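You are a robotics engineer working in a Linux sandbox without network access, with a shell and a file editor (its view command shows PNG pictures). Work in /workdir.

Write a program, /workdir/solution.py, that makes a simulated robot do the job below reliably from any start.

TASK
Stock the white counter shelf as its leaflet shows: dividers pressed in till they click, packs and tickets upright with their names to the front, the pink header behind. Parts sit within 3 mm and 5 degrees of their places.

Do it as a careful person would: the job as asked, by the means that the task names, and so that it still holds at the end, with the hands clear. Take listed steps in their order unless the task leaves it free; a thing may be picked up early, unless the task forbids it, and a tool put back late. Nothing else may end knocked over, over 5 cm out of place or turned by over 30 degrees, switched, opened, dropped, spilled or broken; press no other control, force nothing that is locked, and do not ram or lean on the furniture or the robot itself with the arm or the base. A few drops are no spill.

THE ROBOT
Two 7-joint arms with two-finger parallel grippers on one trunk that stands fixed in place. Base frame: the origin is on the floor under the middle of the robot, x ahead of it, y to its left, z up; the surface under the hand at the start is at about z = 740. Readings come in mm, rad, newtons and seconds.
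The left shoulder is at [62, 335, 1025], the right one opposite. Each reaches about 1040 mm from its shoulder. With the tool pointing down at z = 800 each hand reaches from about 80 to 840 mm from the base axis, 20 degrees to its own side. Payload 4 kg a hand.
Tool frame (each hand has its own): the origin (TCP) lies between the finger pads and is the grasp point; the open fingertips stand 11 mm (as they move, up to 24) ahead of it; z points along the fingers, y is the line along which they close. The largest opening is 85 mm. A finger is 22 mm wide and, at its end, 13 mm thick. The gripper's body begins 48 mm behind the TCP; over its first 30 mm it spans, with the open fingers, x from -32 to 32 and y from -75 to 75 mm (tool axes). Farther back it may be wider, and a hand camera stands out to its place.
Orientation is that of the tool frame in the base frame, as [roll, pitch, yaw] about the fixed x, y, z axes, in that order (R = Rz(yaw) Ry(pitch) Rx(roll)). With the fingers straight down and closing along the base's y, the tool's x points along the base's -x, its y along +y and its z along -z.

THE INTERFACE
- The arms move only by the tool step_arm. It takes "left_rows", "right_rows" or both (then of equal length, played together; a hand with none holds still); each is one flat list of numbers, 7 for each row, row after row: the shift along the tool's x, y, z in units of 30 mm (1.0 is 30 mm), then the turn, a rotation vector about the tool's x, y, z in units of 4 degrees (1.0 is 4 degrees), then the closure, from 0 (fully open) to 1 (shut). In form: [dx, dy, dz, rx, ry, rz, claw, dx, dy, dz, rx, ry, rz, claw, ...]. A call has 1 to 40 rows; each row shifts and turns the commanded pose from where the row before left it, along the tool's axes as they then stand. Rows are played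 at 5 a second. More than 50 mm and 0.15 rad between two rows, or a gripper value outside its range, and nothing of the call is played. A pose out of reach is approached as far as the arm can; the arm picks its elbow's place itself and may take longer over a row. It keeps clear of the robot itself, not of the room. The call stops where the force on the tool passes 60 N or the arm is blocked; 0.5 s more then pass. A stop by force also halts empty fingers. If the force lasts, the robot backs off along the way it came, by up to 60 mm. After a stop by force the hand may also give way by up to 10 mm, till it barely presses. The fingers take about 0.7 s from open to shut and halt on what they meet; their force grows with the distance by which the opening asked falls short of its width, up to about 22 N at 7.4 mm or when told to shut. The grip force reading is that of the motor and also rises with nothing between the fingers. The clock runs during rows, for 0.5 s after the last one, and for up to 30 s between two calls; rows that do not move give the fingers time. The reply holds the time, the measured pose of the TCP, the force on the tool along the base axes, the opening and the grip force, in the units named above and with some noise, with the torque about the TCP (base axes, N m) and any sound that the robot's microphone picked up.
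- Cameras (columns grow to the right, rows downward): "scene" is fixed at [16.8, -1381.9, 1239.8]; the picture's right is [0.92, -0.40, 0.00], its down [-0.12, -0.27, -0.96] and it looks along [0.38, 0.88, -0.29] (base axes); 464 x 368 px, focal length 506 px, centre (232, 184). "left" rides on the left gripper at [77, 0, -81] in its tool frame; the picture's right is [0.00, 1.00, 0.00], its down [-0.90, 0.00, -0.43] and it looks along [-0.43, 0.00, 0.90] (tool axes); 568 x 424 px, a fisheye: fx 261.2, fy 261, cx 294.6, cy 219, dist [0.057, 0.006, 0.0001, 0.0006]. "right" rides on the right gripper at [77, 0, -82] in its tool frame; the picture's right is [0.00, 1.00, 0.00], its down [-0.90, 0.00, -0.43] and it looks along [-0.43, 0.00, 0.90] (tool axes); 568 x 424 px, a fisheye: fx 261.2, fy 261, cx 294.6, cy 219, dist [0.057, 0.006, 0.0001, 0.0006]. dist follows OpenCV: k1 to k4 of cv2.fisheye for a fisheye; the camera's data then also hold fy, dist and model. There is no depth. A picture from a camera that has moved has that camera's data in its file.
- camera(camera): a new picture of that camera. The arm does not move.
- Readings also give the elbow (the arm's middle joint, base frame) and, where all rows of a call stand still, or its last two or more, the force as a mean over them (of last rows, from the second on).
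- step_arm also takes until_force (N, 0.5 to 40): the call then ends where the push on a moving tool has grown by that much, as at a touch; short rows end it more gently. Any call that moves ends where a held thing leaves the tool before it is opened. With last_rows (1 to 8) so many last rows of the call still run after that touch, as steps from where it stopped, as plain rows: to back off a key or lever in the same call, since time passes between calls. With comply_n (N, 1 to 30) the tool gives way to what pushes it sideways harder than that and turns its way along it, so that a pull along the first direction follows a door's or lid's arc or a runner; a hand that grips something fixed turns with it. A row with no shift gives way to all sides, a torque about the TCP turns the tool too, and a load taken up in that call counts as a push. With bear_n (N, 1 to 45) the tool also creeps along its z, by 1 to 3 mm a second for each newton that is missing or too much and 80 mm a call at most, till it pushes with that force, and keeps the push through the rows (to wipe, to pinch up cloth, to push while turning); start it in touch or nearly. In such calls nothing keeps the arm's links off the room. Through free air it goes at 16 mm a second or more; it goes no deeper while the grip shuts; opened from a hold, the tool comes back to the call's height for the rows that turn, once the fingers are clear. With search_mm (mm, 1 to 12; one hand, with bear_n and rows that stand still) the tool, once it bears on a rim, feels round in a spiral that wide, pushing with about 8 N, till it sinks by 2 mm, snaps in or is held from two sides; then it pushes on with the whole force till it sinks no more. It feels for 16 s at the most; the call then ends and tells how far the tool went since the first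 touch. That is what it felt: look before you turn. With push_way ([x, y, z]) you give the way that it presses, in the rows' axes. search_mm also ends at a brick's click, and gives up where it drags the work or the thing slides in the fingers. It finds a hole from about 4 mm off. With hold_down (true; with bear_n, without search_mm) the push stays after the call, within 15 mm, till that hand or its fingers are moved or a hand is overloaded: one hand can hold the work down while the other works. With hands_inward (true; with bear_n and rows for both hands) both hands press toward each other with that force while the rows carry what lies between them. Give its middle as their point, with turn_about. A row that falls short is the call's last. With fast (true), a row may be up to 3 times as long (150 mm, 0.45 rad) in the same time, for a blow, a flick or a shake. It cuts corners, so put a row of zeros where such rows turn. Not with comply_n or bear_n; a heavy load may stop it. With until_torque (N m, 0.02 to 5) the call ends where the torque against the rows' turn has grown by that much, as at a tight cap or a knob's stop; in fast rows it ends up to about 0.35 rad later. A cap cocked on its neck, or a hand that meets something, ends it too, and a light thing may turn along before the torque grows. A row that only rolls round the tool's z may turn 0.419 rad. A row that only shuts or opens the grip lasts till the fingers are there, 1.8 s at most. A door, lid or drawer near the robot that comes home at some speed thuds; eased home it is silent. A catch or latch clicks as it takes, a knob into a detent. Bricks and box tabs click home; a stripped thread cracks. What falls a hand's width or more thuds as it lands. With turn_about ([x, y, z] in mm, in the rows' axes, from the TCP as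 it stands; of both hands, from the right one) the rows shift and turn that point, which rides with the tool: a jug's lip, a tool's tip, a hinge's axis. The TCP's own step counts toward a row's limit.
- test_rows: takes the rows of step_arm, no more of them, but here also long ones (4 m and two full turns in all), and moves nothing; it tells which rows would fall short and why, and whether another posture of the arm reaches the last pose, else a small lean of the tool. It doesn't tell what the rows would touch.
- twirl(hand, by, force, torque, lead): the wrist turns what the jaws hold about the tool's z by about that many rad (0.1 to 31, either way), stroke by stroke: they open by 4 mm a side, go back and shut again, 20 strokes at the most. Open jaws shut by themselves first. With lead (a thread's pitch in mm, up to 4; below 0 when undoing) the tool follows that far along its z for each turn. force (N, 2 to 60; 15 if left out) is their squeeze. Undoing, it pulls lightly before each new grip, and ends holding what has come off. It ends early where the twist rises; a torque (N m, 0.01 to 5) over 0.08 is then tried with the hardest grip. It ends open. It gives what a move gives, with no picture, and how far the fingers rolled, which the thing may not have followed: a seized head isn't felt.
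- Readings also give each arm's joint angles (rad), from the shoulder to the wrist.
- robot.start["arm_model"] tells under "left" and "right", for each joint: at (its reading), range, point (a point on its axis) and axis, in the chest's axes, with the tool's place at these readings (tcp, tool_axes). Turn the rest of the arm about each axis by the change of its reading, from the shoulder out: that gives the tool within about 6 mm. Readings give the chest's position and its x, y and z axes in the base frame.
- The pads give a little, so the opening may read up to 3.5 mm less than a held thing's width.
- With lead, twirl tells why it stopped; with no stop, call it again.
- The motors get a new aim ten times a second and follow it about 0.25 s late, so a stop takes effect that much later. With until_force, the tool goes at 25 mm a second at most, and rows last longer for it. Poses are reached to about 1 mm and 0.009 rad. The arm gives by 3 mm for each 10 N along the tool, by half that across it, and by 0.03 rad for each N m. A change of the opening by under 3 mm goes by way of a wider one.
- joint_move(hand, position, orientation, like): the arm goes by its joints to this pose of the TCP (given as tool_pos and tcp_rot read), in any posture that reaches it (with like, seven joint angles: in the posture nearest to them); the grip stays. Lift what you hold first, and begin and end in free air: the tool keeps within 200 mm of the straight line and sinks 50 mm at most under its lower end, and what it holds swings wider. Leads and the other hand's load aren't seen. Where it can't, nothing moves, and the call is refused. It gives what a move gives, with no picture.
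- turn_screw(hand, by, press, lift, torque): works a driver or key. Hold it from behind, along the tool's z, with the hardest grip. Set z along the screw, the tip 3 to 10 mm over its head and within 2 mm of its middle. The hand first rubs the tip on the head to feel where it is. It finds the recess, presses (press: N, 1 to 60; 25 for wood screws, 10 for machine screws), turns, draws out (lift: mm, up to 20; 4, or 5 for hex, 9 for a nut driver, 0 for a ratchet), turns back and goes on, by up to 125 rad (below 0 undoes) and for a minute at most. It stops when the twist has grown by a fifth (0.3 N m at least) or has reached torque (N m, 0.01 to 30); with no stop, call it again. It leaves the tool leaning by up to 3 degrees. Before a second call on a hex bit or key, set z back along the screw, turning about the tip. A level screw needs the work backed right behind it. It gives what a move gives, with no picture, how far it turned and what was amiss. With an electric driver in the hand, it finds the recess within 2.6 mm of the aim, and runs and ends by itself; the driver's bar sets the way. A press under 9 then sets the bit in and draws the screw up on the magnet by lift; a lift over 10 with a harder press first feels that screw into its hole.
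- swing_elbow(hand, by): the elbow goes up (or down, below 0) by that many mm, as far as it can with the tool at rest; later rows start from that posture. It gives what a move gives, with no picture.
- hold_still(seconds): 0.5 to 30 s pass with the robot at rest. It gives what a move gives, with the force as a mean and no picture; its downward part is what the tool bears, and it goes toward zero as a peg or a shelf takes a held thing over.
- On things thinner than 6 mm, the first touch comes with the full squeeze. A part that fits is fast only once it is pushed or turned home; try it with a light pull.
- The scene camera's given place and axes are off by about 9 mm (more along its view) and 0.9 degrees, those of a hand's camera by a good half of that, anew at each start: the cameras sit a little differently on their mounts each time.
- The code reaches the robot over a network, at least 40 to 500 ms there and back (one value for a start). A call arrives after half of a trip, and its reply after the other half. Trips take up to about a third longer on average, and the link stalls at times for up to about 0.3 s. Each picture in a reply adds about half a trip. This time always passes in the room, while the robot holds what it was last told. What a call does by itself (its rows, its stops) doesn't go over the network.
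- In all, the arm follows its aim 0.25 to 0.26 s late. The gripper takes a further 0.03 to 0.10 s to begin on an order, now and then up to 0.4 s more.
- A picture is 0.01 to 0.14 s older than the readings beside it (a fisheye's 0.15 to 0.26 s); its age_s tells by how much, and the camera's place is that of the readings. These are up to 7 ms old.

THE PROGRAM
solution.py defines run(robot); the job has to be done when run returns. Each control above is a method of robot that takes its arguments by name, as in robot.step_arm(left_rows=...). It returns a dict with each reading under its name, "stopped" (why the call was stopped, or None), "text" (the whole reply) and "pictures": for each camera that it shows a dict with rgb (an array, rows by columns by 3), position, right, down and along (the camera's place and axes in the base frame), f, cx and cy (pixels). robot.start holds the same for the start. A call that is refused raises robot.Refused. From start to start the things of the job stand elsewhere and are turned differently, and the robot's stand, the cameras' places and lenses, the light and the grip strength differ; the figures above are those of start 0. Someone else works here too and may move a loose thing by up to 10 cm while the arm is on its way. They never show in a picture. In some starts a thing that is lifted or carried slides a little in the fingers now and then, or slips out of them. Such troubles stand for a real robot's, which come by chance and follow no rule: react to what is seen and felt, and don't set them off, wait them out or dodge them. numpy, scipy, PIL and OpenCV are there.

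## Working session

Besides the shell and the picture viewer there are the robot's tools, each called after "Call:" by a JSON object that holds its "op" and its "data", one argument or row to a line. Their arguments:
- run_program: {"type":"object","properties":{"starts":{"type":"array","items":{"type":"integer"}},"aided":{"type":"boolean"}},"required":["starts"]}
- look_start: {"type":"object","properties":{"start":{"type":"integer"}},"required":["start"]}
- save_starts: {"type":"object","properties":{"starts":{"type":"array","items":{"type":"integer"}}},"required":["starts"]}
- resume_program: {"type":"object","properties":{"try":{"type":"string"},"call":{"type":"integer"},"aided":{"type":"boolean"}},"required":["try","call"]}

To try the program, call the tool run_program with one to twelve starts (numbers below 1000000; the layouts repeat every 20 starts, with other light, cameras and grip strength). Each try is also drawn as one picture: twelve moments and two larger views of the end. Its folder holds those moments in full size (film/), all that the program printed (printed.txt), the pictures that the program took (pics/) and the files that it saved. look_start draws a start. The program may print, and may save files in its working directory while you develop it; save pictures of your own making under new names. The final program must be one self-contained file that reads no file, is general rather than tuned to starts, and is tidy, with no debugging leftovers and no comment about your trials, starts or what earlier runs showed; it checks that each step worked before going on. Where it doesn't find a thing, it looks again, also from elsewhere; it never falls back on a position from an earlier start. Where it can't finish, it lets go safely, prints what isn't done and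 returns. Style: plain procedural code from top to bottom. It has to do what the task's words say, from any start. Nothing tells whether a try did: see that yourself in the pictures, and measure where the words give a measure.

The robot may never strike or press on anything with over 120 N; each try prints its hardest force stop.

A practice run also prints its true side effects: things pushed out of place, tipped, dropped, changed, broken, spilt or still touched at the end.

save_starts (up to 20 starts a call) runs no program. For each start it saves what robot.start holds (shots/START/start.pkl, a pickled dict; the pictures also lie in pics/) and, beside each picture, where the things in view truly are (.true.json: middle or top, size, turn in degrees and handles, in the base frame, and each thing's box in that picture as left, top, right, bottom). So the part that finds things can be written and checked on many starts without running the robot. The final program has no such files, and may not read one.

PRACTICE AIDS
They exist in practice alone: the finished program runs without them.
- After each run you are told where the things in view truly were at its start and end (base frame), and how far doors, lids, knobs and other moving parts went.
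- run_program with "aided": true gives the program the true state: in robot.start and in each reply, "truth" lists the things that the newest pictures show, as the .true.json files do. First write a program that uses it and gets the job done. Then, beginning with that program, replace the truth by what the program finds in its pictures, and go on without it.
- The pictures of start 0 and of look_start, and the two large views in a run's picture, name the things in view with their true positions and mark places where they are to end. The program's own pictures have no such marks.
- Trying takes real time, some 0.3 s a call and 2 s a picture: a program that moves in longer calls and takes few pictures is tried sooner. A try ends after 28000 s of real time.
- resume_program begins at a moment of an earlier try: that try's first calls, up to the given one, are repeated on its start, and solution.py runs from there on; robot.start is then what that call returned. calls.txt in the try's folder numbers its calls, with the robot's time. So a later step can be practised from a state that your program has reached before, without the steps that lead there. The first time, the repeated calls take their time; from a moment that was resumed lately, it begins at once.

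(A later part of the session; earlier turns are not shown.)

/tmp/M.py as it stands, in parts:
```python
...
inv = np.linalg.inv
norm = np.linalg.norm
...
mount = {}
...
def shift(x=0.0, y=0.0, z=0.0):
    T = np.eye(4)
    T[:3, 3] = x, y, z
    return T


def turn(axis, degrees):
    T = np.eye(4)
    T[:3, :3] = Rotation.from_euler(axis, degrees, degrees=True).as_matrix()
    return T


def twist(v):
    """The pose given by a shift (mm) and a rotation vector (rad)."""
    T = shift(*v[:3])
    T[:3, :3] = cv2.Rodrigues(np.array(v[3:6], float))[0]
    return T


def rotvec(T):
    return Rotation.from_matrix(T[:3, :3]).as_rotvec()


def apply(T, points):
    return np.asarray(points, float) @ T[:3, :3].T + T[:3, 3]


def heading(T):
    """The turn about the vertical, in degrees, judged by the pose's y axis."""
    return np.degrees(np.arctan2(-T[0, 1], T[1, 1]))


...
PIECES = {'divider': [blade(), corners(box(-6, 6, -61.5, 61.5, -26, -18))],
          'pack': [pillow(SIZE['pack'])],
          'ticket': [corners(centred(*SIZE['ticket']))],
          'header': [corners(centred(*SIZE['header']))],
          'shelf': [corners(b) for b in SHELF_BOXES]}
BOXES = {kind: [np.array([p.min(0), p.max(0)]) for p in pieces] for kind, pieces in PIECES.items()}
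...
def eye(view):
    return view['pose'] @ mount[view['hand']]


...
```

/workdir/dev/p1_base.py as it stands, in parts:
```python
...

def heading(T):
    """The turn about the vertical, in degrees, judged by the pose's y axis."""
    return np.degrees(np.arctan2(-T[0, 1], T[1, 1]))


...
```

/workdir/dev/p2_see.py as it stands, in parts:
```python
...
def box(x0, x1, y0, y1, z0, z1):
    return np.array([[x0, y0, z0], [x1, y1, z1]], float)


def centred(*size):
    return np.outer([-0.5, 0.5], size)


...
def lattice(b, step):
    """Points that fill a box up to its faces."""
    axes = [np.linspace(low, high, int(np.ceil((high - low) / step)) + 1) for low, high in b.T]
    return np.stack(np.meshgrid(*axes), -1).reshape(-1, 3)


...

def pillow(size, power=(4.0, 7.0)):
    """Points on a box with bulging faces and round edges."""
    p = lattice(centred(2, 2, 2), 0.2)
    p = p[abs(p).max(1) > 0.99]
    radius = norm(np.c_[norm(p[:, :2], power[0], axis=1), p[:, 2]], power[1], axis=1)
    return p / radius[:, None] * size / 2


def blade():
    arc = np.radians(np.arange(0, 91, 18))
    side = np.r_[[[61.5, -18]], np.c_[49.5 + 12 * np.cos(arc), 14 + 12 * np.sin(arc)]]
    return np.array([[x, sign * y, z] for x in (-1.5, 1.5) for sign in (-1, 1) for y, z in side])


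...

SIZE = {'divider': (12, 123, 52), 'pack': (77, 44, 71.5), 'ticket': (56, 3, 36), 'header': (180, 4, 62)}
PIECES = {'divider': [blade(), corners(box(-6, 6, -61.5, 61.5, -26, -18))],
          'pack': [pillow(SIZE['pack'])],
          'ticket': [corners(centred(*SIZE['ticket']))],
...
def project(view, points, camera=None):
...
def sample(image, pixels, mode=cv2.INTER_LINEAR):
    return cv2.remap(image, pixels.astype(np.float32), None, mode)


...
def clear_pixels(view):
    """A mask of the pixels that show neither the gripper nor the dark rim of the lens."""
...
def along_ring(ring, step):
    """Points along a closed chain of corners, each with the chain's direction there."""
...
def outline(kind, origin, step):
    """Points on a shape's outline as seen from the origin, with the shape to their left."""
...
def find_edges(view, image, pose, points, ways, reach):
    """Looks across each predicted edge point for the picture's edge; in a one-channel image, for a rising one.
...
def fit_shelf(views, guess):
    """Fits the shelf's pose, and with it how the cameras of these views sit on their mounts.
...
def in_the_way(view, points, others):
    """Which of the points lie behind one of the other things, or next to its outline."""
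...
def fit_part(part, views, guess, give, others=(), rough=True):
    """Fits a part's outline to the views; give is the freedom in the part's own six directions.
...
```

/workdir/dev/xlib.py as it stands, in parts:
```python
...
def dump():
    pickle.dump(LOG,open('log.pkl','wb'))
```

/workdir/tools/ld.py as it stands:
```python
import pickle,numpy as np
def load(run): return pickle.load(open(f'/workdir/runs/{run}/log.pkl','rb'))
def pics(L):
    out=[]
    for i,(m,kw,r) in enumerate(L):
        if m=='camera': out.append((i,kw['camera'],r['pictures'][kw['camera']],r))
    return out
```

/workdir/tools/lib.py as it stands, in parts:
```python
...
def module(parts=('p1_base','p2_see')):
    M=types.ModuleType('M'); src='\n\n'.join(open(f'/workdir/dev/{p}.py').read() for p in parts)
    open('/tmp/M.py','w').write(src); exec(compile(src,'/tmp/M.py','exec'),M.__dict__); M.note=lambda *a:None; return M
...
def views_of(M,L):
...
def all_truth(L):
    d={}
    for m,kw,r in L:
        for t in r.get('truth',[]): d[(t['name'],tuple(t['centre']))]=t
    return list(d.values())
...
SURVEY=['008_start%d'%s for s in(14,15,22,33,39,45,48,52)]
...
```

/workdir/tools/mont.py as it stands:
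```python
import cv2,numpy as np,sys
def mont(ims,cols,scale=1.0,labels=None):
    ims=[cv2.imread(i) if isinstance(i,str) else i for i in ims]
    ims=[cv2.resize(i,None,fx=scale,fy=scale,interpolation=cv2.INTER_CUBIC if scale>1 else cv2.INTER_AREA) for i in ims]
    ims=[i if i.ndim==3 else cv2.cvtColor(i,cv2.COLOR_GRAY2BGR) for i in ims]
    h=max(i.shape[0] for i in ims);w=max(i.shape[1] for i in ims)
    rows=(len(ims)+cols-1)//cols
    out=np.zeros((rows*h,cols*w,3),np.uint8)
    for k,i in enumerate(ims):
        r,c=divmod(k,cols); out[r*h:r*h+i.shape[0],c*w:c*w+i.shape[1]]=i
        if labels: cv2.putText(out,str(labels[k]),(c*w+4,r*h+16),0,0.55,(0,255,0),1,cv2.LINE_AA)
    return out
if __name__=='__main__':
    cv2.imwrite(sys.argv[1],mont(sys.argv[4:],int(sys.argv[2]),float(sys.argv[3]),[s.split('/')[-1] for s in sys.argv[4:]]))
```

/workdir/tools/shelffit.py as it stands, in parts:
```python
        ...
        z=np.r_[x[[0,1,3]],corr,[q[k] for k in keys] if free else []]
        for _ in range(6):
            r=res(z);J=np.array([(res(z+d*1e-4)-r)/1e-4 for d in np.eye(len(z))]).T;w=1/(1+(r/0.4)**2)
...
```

View /workdir/view/a.png

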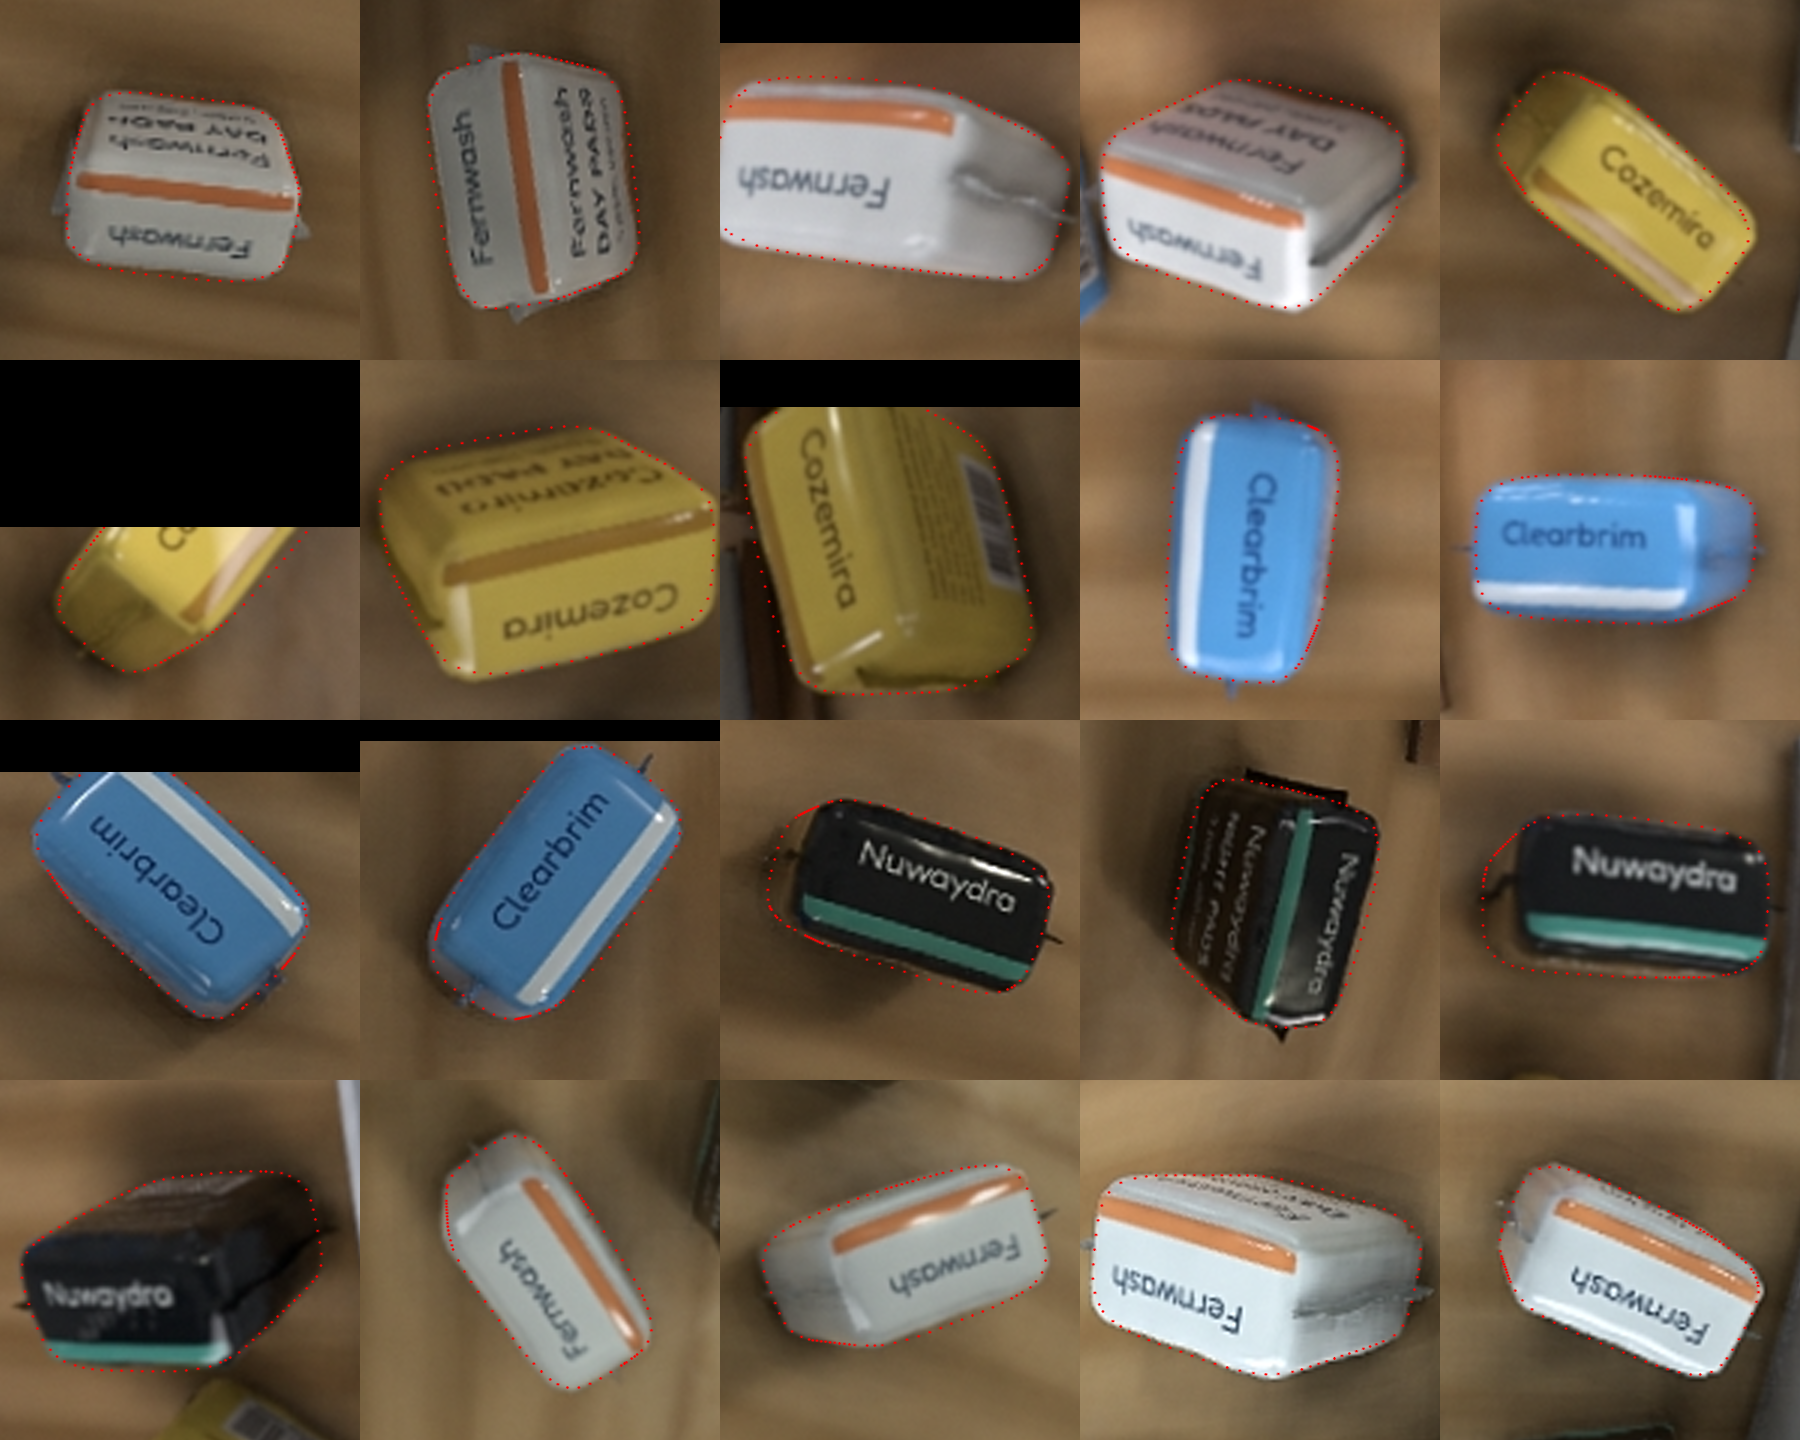

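```bash
cd /workdir && cat > tools/t1.py <<'E'
from lib import *
M=module()
for run in SURVEY:
    L=load(run);V=views_of(M,L);t=[t for t in all_truth(L) if 'shelf' in t['name']][0]
    G=M.shift(*t['centre'][:2],740)@M.turn('z',t['yaw'])@M.shift(0,2,0)
    mt={};SS={}
    for h,idx in(('right',[2,3,5,6,7]),('left',[15,16,17])):
        for k in M.HANDS: M.mount[k]=np.eye(4)
        S,q=M.fit_shelf([V[i] for i in idx],G@M.twist([3,-3,0,0,0,.02]))
        print(run,len(idx),(M.inv(G)@S)[:2,3],round(M.heading(S)-t['yaw'],2),round(q,2),M.mount[h][:3,3],M.rotvec(M.mount[h])*1000)
        mt[h]=M.mount[h];SS[h]=S
    pickle.dump((SS['right'],mt),open(f'/workdir/runs/{run}/cal.pkl','wb'))
E
cat > tools/t7.py <<'E'
from t6 import *
from scipy.optimize import least_squares
# directions on the rounded box
g=np.array([-1,-.97,-.92,-.85,-.75,-.5,-.25,0,.25,.5,.75,.85,.92,.97,1])
U=np.stack(np.meshgrid(g,g,g),-1).reshape(-1,3);U=U[abs(U).max(1)>.999]
def shape(p):
    h=p[:3];r=p[3];k=np.array([[0,p[4],p[5]],[p[6],0,p[7]],[p[8],p[9],0]])
    q=U*h;core=np.clip(q,-(h-r),h-r);d=q-core;q=core+r*d/np.linalg.norm(d,axis=1,keepdims=True)
    return q*(1-((q/h)**2)@k.T)
items=[]
for run in SURVEY[:7]:
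    L=load(run);V=views_of(M,L);S,mt=pickle.load(open(f'/workdir/runs/{run}/cal.pkl','rb'));M.mount.update(mt)
    P=[p for p in map(tpart,all_truth(L)) if p]
    for p in P:
        if p['kind']!='pack' or p['colour']=='black': continue
        others=[(S,M.SHELF_BOXES)]+[(q['pose'],M.BOXES[q['kind']]) for q in P if q is not p]
        c=p['pose'][:3,3];h='right' if c[1]<-100 else 'left'
        vs=[v for v in V if v['hand']==h and np.linalg.norm(M.eye(v)[:3,3]-c)<330 and M.sample(M.clear_pixels(v),M.project(v,c[None,None]),0).all()]
        vs=sorted(vs,key=lambda v:np.linalg.norm(M.eye(v)[:3,3]-c))[:4]
        if len(vs)<3: continue
        for v in vs: v.pop('shades',None)
        items.append(dict(p=p,vs=[{k:x for k,x in v.items() if k!='tone'} for v in vs],others=others,mt=mt,T=p['pose']))
print(len(items))
par=np.array([39,22,35.7,7,.03,.03,.06,.06,.02,.02])
for it in range(7):
    M.PIECES['pack']=[shape(par)]
    A=[];B=[];Q=[]
    for I in items:
        M.mount.update(I['mt'])
        I['T'],q=M.fit_part(I['p'],I['vs'],I['T'],[20,20,0,0,0,.3],I['others'],False);Q.append(q)
        for v in I['vs']:
            o=M.apply(M.inv(I['T']),M.eye(v)[:3,3]);pts,ways=M.outline('pack',o,2.5)
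            sh=~M.in_the_way(v,M.apply(I['T'],pts),I['others'])
            pts,px,ac,n=M.find_edges(v,v['picture']['rgb'].astype(np.float32),I['T'],pts[sh],ways[sh],3)
            if not len(pts): continue
            e=((M.project(v,M.apply(I['T'],pts))-px)*ac).sum(1)
            base=shape(par);k=np.linalg.norm(pts[:,None]-base[None],axis=2).argmin(1)
            J=[]
            for d in np.eye(10)*1e-3:
                dp=(shape(par+d)-base)[k]
                J.append((((M.project(v,M.apply(I['T'],pts+dp))-px)*ac).sum(1)-e)/1e-3)
            A.append(np.array(J).T);B.append(e)
    A=np.concatenate(A);B=np.concatenate(B)
    r=least_squares(lambda x:A@x+B,np.zeros(10),loss='cauchy',f_scale=.6,x_scale='jac');par=par+1.3*r.x
    print(np.mean(Q).round(3),np.median(abs(B)).round(3),par)
E=np.array([[*(M.inv(I['p']['pose'])@I['T'])[:2,3],M.heading(M.inv(I['p']['pose'])@I['T'])] for I in items]);print(E.mean(0),E.std(0))
# rectified tops
sh=shape(par);ims=[]
xs=np.arange(-45,45,.25);ys=np.arange(28,-28,-.25);X,Y=np.meshgrid(xs,ys)
from scipy.interpolate import griddata
top=sh[sh[:,2]>20];Z=griddata(top[:,:2],top[:,2],(X,Y),fill_value=25)
acc={}
for I in items:
    M.mount.update(I['mt'])
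    for v in I['vs']:
        o=M.apply(M.inv(I['T']),M.eye(v)[:3,3])
        if o[2]/np.linalg.norm(o)>.85:
            px=M.project(v,M.apply(I['T'],np.dstack([X,Y,Z])))
            if M.sample(M.clear_pixels(v),px,0).mean()>.95: acc.setdefault(I['p']['colour'],[]).append(M.sample(v['picture']['rgb'],px,cv2.INTER_CUBIC)[...,::-1])
for c,a in acc.items():
    im=np.median(a,0).astype(np.uint8);ims+= [im]+a[:2]
    col=im[:,160:200].mean(1);print(c,len(a),[(ys[i+1],round(d)) for i,d in enumerate(np.linalg.norm(col[2:]-col[:-2],axis=1)) if d>12 and ys[i]<0][::2])
    row=im[int((28+12.5)*4)];print('   ',[(xs[i+1],round(d)) for i,d in enumerate(np.linalg.norm(row[2:].astype(float)-row[:-2],axis=1)) if d>12][::2])
cv2.imwrite('/workdir/view/a.png',mont(ims,3,1.5))
E
cd tools && python t1.py; time python t7.py 2>&1 | sed 's/np.float64//g'
```

```text
008_start14 5 [0.568 1.089] 0.29 0.89 [-2.472 -0.017 -4.684] [ 7.309 -6.382 -2.847]
008_start14 3 [ 0.641 -0.939] -0.04 0.95 [-5.019  3.114 -3.191] [-0.451  1.632  3.705]
008_start15 5 [0.069 0.759] 0.24 0.93 [ 0.561  3.146 -5.411] [ 6.44  -0.346 -8.915]
008_start15 3 [ 1.612 -0.412] 0.21 0.9 [-2.14   5.103 -7.754] [-8.326  0.319  2.619]
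008_start22 5 [0.607 0.731] 0.36 0.95 [ 2.561  0.244 -8.726] [-0.413  2.366 -6.078]
008_start22 3 [ 0.45  -0.518] 0.35 0.87 [ 2.221 -1.606  3.289] [-2.519  0.814  5.418]
008_start33 5 [ 0.211 -0.307] -0.37 0.91 [ 3.146 -1.992 -0.18 ] [5.475 0.041 0.706]
008_start33 3 [-1.125 -0.443] -0.27 0.9 [-0.685 -3.028 -0.306] [-2.605  3.678 -5.749]
008_start39 5 [0.746 0.814] 0.29 0.92 [ -2.202  -0.588 -12.111] [2.164 0.74  3.154]
008_start39 3 [ 0.58  -1.481] 0.28 0.95 [ 4.342  6.1   -1.138] [ 5.183 -5.129 -2.797]
008_start45 5 [0.348 0.911] -0.42 0.95 [2.186 4.5   0.886] [ 4.728  2.715 -2.945]
008_start45 3 [-0.461  0.243] -0.24 0.93 [-4.889  6.033 -7.52 ] [ 4.781 -1.43  -7.421]
008_start48 5 [1.038 1.142] 0.32 0.87 [ 1.756  1.057 -0.384] [-1.004 -2.957  7.122]
008_start48 3 [ 1.647 -1.698] -0.06 0.93 [ 2.586 -6.723 -3.565] [0.285 0.474 9.444]
008_start52 5 [0.333 0.741] 0.07 0.95 [0.552 4.707 1.221] [-0.376  4.603 -3.449]
008_start52 3 [ 1.419 -0.382] -0.37 0.87 [-0.204 -3.275 -7.154] [-2.152 -4.205 13.566]
32
0.569 0.781 [39.193 21.736 34.954 10.122  0.044  0.029  0.065  0.059 -0.058  0.013]
0.777 0.511 [37.968 21.627 33.857 10.027  0.039  0.023  0.05   0.056 -0.073 -0.051]
0.873 0.355 [37.816 21.704 32.678  9.742  0.043  0.012  0.056  0.057 -0.114 -0.069]
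0.877 0.347 [37.819 21.769 31.836  9.473  0.048  0.011  0.06   0.057 -0.14  -0.077]
0.876 0.349 [37.84  21.79  31.423  9.479  0.049  0.011  0.061  0.055 -0.158 -0.083]
0.874 0.344 [37.853 21.797 31.083  9.474  0.051  0.011  0.061  0.054 -0.172 -0.087]
0.876 0.343 [37.867 21.792 30.819  9.453  0.051  0.012  0.062  0.05  -0.185 -0.089]
[ 0.215 -0.388 -0.135] [0.943 0.822 0.588]
white 15 [((-9.0), 17), ((-9.5), 15), ((-10.0), 28), ((-10.5), 31), ((-11.0), 15), ((-15.5), 14), ((-16.0), 17), ((-16.5), 19), ((-17.0), 23), ((-18.5), 15), ((-19.0), 19), ((-19.5), 12), ((-21.25), 20), ((-21.75), 20)]
    [((-40.25), 18), ((-39.5), 14), ((-37.5), 16), ((-37.0), 14), ((-36.25), 19), ((-34.0), 16), ((30.5), 12), ((33.75), 32), ((34.25), 36), ((34.75), 17), ((35.5), 23), ((36.0), 20), ((38.75), 15), ((40.25), 18), ((40.75), 15)]
yellow 16 [((-9.25), 13), ((-9.75), 16), ((-10.25), 13), ((-14.75), 15), ((-18.75), 13), ((-20.5), 19), ((-21.25), 15)]
    [((-38.75), 19), ((-34.25), 19), ((-33.75), 13), ((36.25), 14), ((37.75), 14)]
blue 20 [((-8.75), 19), ((-9.25), 23), ((-9.75), 31), ((-10.25), 18), ((-14.75), 18), ((-15.25), 37), ((-15.75), 44), ((-16.25), 38), ((-16.75), 12), ((-21.25), 16)]
    [((-38.0), 18), ((-37.0), 14), ((-36.0), 14), ((-35.5), 22), ((-35.0), 28), ((-34.5), 29), ((-34.0), 15), ((-33.5), 16), ((32.5), 20), ((33.0), 26), ((33.5), 38), ((34.0), 20), ((34.5), 13), ((35.0), 15), ((36.25), 12), ((37.5), 20), ((38.0), 19), ((38.5), 12)]
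real	1m0.361s
user	1m1.679s
sys	0m0.633s
```

View /workdir/view/a.png

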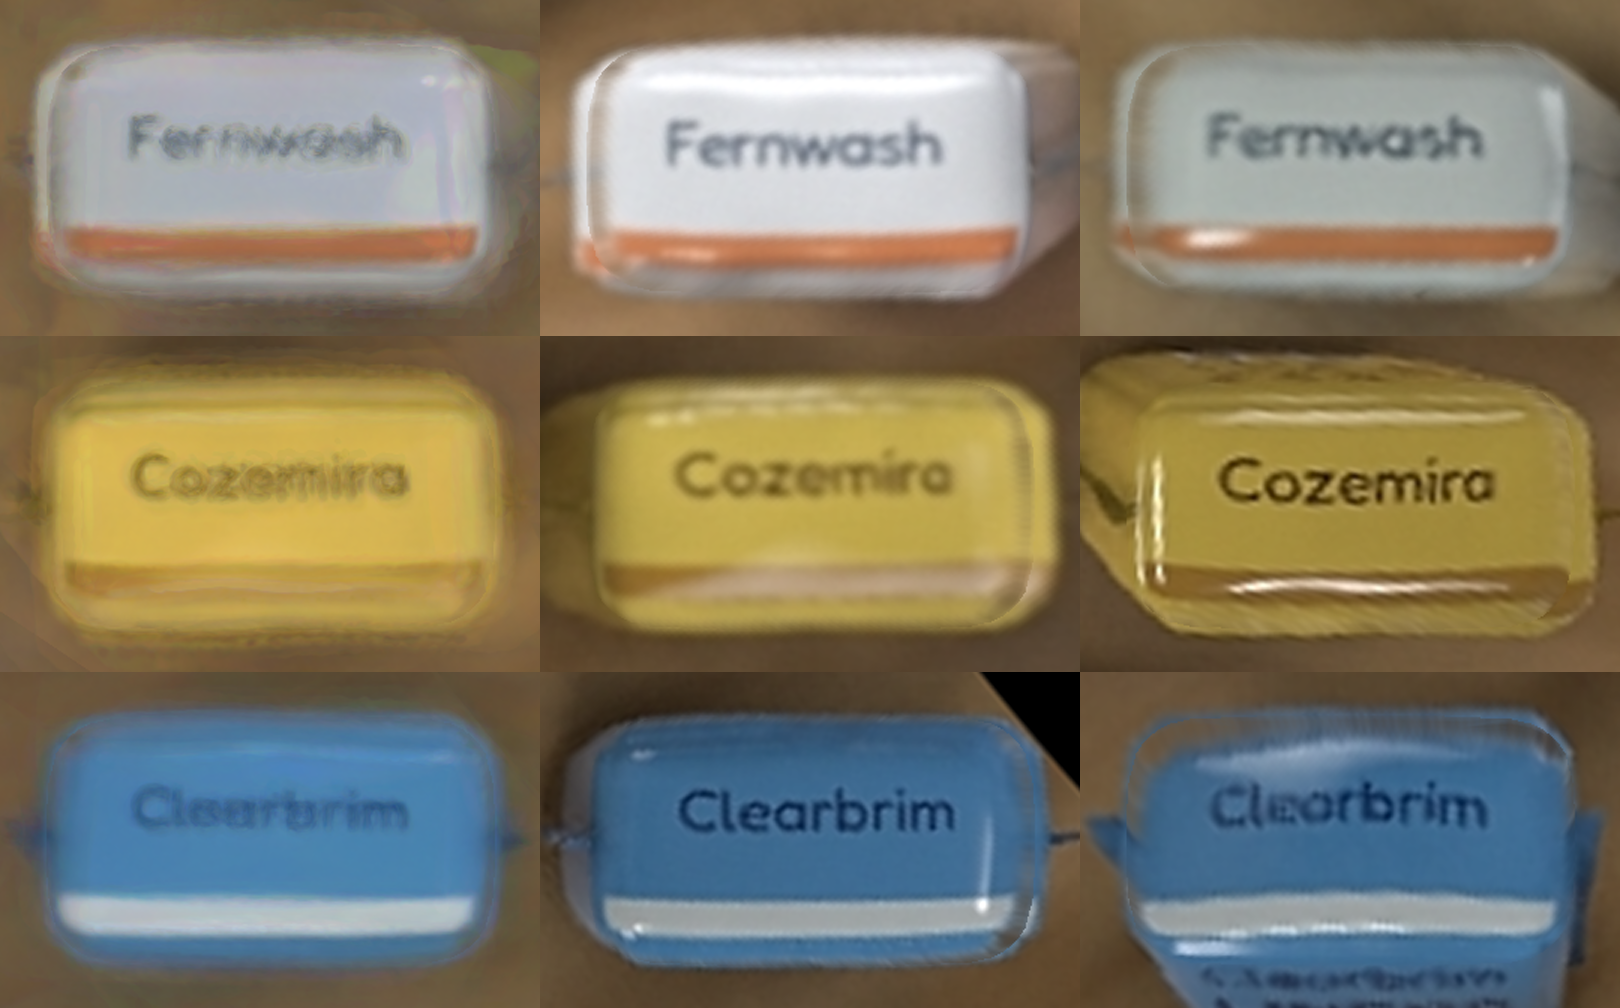

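```bash
cd /workdir && python - <<'E'
s=open('tools/t7.py').read()
a=s.index('def shape');b=s.index('items=[]')
s=s[:a]+'''def shape(p):
    h=p[:3];r=np.array([p[3],p[8],p[9]]);k=np.array([[0,p[4],p[5]],[p[6],0,p[7]],[0,0,0]])
    return octs(h,r,k)
def octs(h,r,k):
    q=U*h;core=np.clip(q,-(h-r),h-r);d=(q-core)/r;q=core+r*d/np.linalg.norm(d,axis=1,keepdims=True)
    return q*(1-((q/h)**2)@k.T)
'''+s[b:]
s=s.replace("par=np.array([39,22,35.7,7,.03,.03,.06,.06,.02,.02])","par=np.array([37.9,21.8,35.7,7,.04,.01,.06,.05,7,7])").replace('range(7)','range(6)').replace("least_squares(lambda x:A@x+B","least_squares(lambda x:np.r_[A@x+B,30*(par+x-35.7)[2]]")
a=s.index('# rectified')
s=s[:a]+'''
def stripe(p): return np.array([[-p[0],p[3],p[4]],[p[5],p[3],p[4]],[p[5],p[1],p[2]],[-p[0],p[1],p[2]]])
for colour in('white','blue','yellow',None):
  sp=np.array([34,-10,35.5,-16,34,34.])
  for it in range(4):
    A=[];B=[]
    for I in items:
        if colour and I['p']['colour']!=colour: continue
        M.mount.update(I['mt'])
        for v in I['vs']:
            o=M.apply(M.inv(I['T']),M.eye(v)[:3,3])
            if o[2]/np.linalg.norm(o)<.6: continue
            pts,ways=M.along_ring(stripe(sp),1.5)
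            p2,px,ac,n=M.find_edges(v,v['picture']['rgb'].astype(np.float32),I['T'],pts,ways,2.5)
            if not len(p2): continue
            e=((M.project(v,M.apply(I['T'],p2))-px)*ac).sum(1)
            t=(p2[:,1]-sp[1])/(sp[3]-sp[1]);w=(p2[:,0]+sp[0])/(sp[0]+sp[5]);Z=0*t
            J=[(((M.project(v,M.apply(I['T'],p2+1e-3*np.array(d).T))-px)*ac).sum(1)-e)/1e-3 for d in([w-1,Z,Z],[Z,1-t,Z],[Z,Z,1-t],[Z,t,Z],[Z,Z,t],[w,Z,Z])]
            A.append(np.array(J).T);B.append(e)
    A=np.concatenate(A);B=np.concatenate(B)
    sp=sp+least_squares(lambda x:A@x+B,np.zeros(6),loss='cauchy',f_scale=.6).x
  print(colour,np.median(abs(B)).round(2),sp)
'''
open('tools/t7.py','w').write(s)
E
cd tools; python t7.py
```

```text
32
0.614 0.779 [37.928 21.42  35.01   8.456  0.05   0.009  0.049  0.043  9.121 10.158]
0.86 0.391 [37.574 21.534 35.903  9.602  0.043 -0.004  0.037  0.057  9.514 10.336]
0.874 0.36 [37.483 21.57  35.647  9.691  0.046 -0.008  0.037  0.062  9.041 10.061]
0.873 0.359 [37.401 21.602 35.715  9.928  0.039 -0.008  0.036  0.069  9.209  9.679]
0.874 0.362 [37.35  21.624 35.689 10.079  0.038 -0.009  0.035  0.072  9.177  9.471]
0.874 0.362 [37.342 21.632 35.691 10.19   0.038 -0.008  0.033  0.075  9.178  9.321]
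[ 0.226 -0.376 -0.147] [0.94  0.834 0.589]
white 0.39 [ 35.546 -10.004  35.499 -15.702  34.985  34.172]
blue 0.35 [ 34.297  -9.676  35.784 -15.639  34.344  32.731]
yellow 0.43 [ 33.459  -9.718  36.    -15.247  35.306  34.795]
None 0.41 [ 34.513  -9.835  35.675 -15.596  34.804  32.696]
```

```bash
cd /workdir && python - <<'E'
s=open('dev/p2_see.py').read()
a=s.index('def pillow');b=s.index('def blade')
s=s[:a]+'''def pillow():
    """Points on a pack: a box with round edges and slightly bulging sides."""
    half, radius = np.array([37.3, 21.6, 35.7]), 9.5
    p = np.sin(lattice(centred(2, 2, 2), 0.17) * np.pi / 2)
    p = p[abs(p).max(1) > 0.999] * half
    core = np.clip(p, radius - half, half - radius)
    p = core + radius * unit(p - core)
    return p * (1 - (p / half) ** 2 @ [[0, 0.035, 0], [0.04, 0, 0], [0, 0.075, 0]])


'''+s[b:]
s=s.replace("pillow(SIZE['pack'])","pillow()").replace("'pack': (77, 44, 71.5)","'pack': (84, 44, 71.5)")
open('dev/p2_see.py','w').write(s)
s=open('dev/p1_base.py').read()
s=s.replace('''def heading(T):''','''def unit(v):
    return v / (norm(v, axis=-1, keepdims=True) + 1e-9)


def heading(T):''')
open('dev/p1_base.py','w').write(s)
E
cat > tools/t8.py <<'E'
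from t6 import *
acc={}
for run in SURVEY:
    L=load(run);V=views_of(M,L);S,mt=pickle.load(open(f'/workdir/runs/{run}/cal.pkl','rb'));M.mount.update(mt)
    P=[p for p in map(tpart,all_truth(L)) if p]
    for p in P:
        others=[(S,M.SHELF_BOXES)]+[(q['pose'],M.BOXES[q['kind']]) for q in P if q is not p]
        for v in V:
            o=M.apply(M.inv(p['pose']),M.eye(v)[:3,3])
            if np.linalg.norm(o)>300: continue
            sets={}
            if p['kind']=='pack' and o[2]/np.linalg.norm(o)>.6:
                sets={'stripe':M.lattice(M.box(-28,28,-12.7,-12.7,35.4,35.4),4),'top':M.lattice(M.box(-28,28,-5,-5,35.7,35.7),4)}
            if p['kind']=='ticket' and abs(o[1])/np.linalg.norm(o)>.35:
                sets={'front' if o[1]<0 else 'back':M.lattice(M.box(-22,22,0,0,2,14),4)}
            if p['kind']=='divider' and abs(o[0])/np.linalg.norm(o)>.25:
                sets={'side':M.lattice(M.box(0,0,-45,45,-10,15),8)}
            if p['kind']=='header' and abs(o[1])/np.linalg.norm(o)>.25:
                sets={'side':M.lattice(M.box(-80,80,0,0,-5,25),8)}
            for k,pts in sets.items():
                W=M.apply(p['pose'],pts);px=M.project(v,W[None])
                if M.sample(M.clear_pixels(v),px,0).all() and not M.in_the_way(v,W,others).any():
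                    acc.setdefault((p['kind'],p['colour'],k),[]).append(np.median(M.sample(v['tone'],px)[0],0))
for k,a in sorted(acc.items()): print(k,len(a),*[np.percentile(np.array(a)[:,j],[5,50,95]).round(2) for j in range(3)])
E
cd tools; python t8.py; python t6.py ticket 2
```

```text
('divider', 'black', 'side') 22 [-0.21 -0.18 -0.11] [-0.35 -0.31 -0.23] [-1.07 -0.7  -0.47]
('header', 'pink', 'side') 3 [0.44 0.48 0.57] [-0.65 -0.62 -0.57] [0.12 0.32 0.64]
('pack', 'black', 'stripe') 38 [-0.86 -0.81 -0.64] [-0.28 -0.26 -0.24] [-0.22 -0.02  0.28]
('pack', 'black', 'top') 37 [-0.31 -0.27 -0.23] [-0.42 -0.38 -0.3 ] [-1.27 -1.    0.25]
('pack', 'blue', 'stripe') 47 [-0.31 -0.28 -0.25] [-0.44 -0.4  -0.37] [0.46 0.68 0.94]
('pack', 'blue', 'top') 48 [-0.79 -0.75 -0.62] [-0.67 -0.65 -0.61] [0.01 0.25 0.52]
('pack', 'white', 'stripe') 40 [0.09 0.2  0.24] [-0.12  0.02  0.06] [-0.01  0.21  0.46]
('pack', 'white', 'top') 41 [-0.24 -0.23 -0.22] [-0.42 -0.35 -0.33] [0.39 0.69 0.93]
('pack', 'yellow', 'stripe') 52 [-0.07  0.03  0.05] [-0.05  0.37  0.5 ] [-0.14  0.08  0.43]
('pack', 'yellow', 'top') 55 [-0.22 -0.1  -0.09] [-0.05  0.39  0.46] [0.17 0.38 0.7 ]
('ticket', 'black', 'back') 2 [-0.18 -0.18 -0.17] [-0.3  -0.29 -0.28] [0.  0.1 0.2]
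('ticket', 'blue', 'back') 4 [-0.21 -0.2  -0.2 ] [-0.34 -0.33 -0.33] [0.25 0.41 0.43]
('ticket', 'white', 'back') 7 [-0.2  -0.19 -0.17] [-0.33 -0.31 -0.28] [-0.01  0.16  0.31]
008_start14 white 3 [1.9 0. ] 0.1 0.8
008_start14 yellow 1 [ 1.6 -0.1] 0.7 0.94
008_start14 blue 4 [1.2 0.3] 0.4 0.72
008_start14 black 2 [2.2 0.4] -0.4 0.75
008_start15 white 4 [0.5 0.9] -0.1 0.54
008_start15 yellow 2 [1.3 0.9] -0.8 0.57
008_start15 blue 4 [1.7 1. ] -0.1 0.62
008_start15 black 3 [0.  1.7] -2.9 0.61
```

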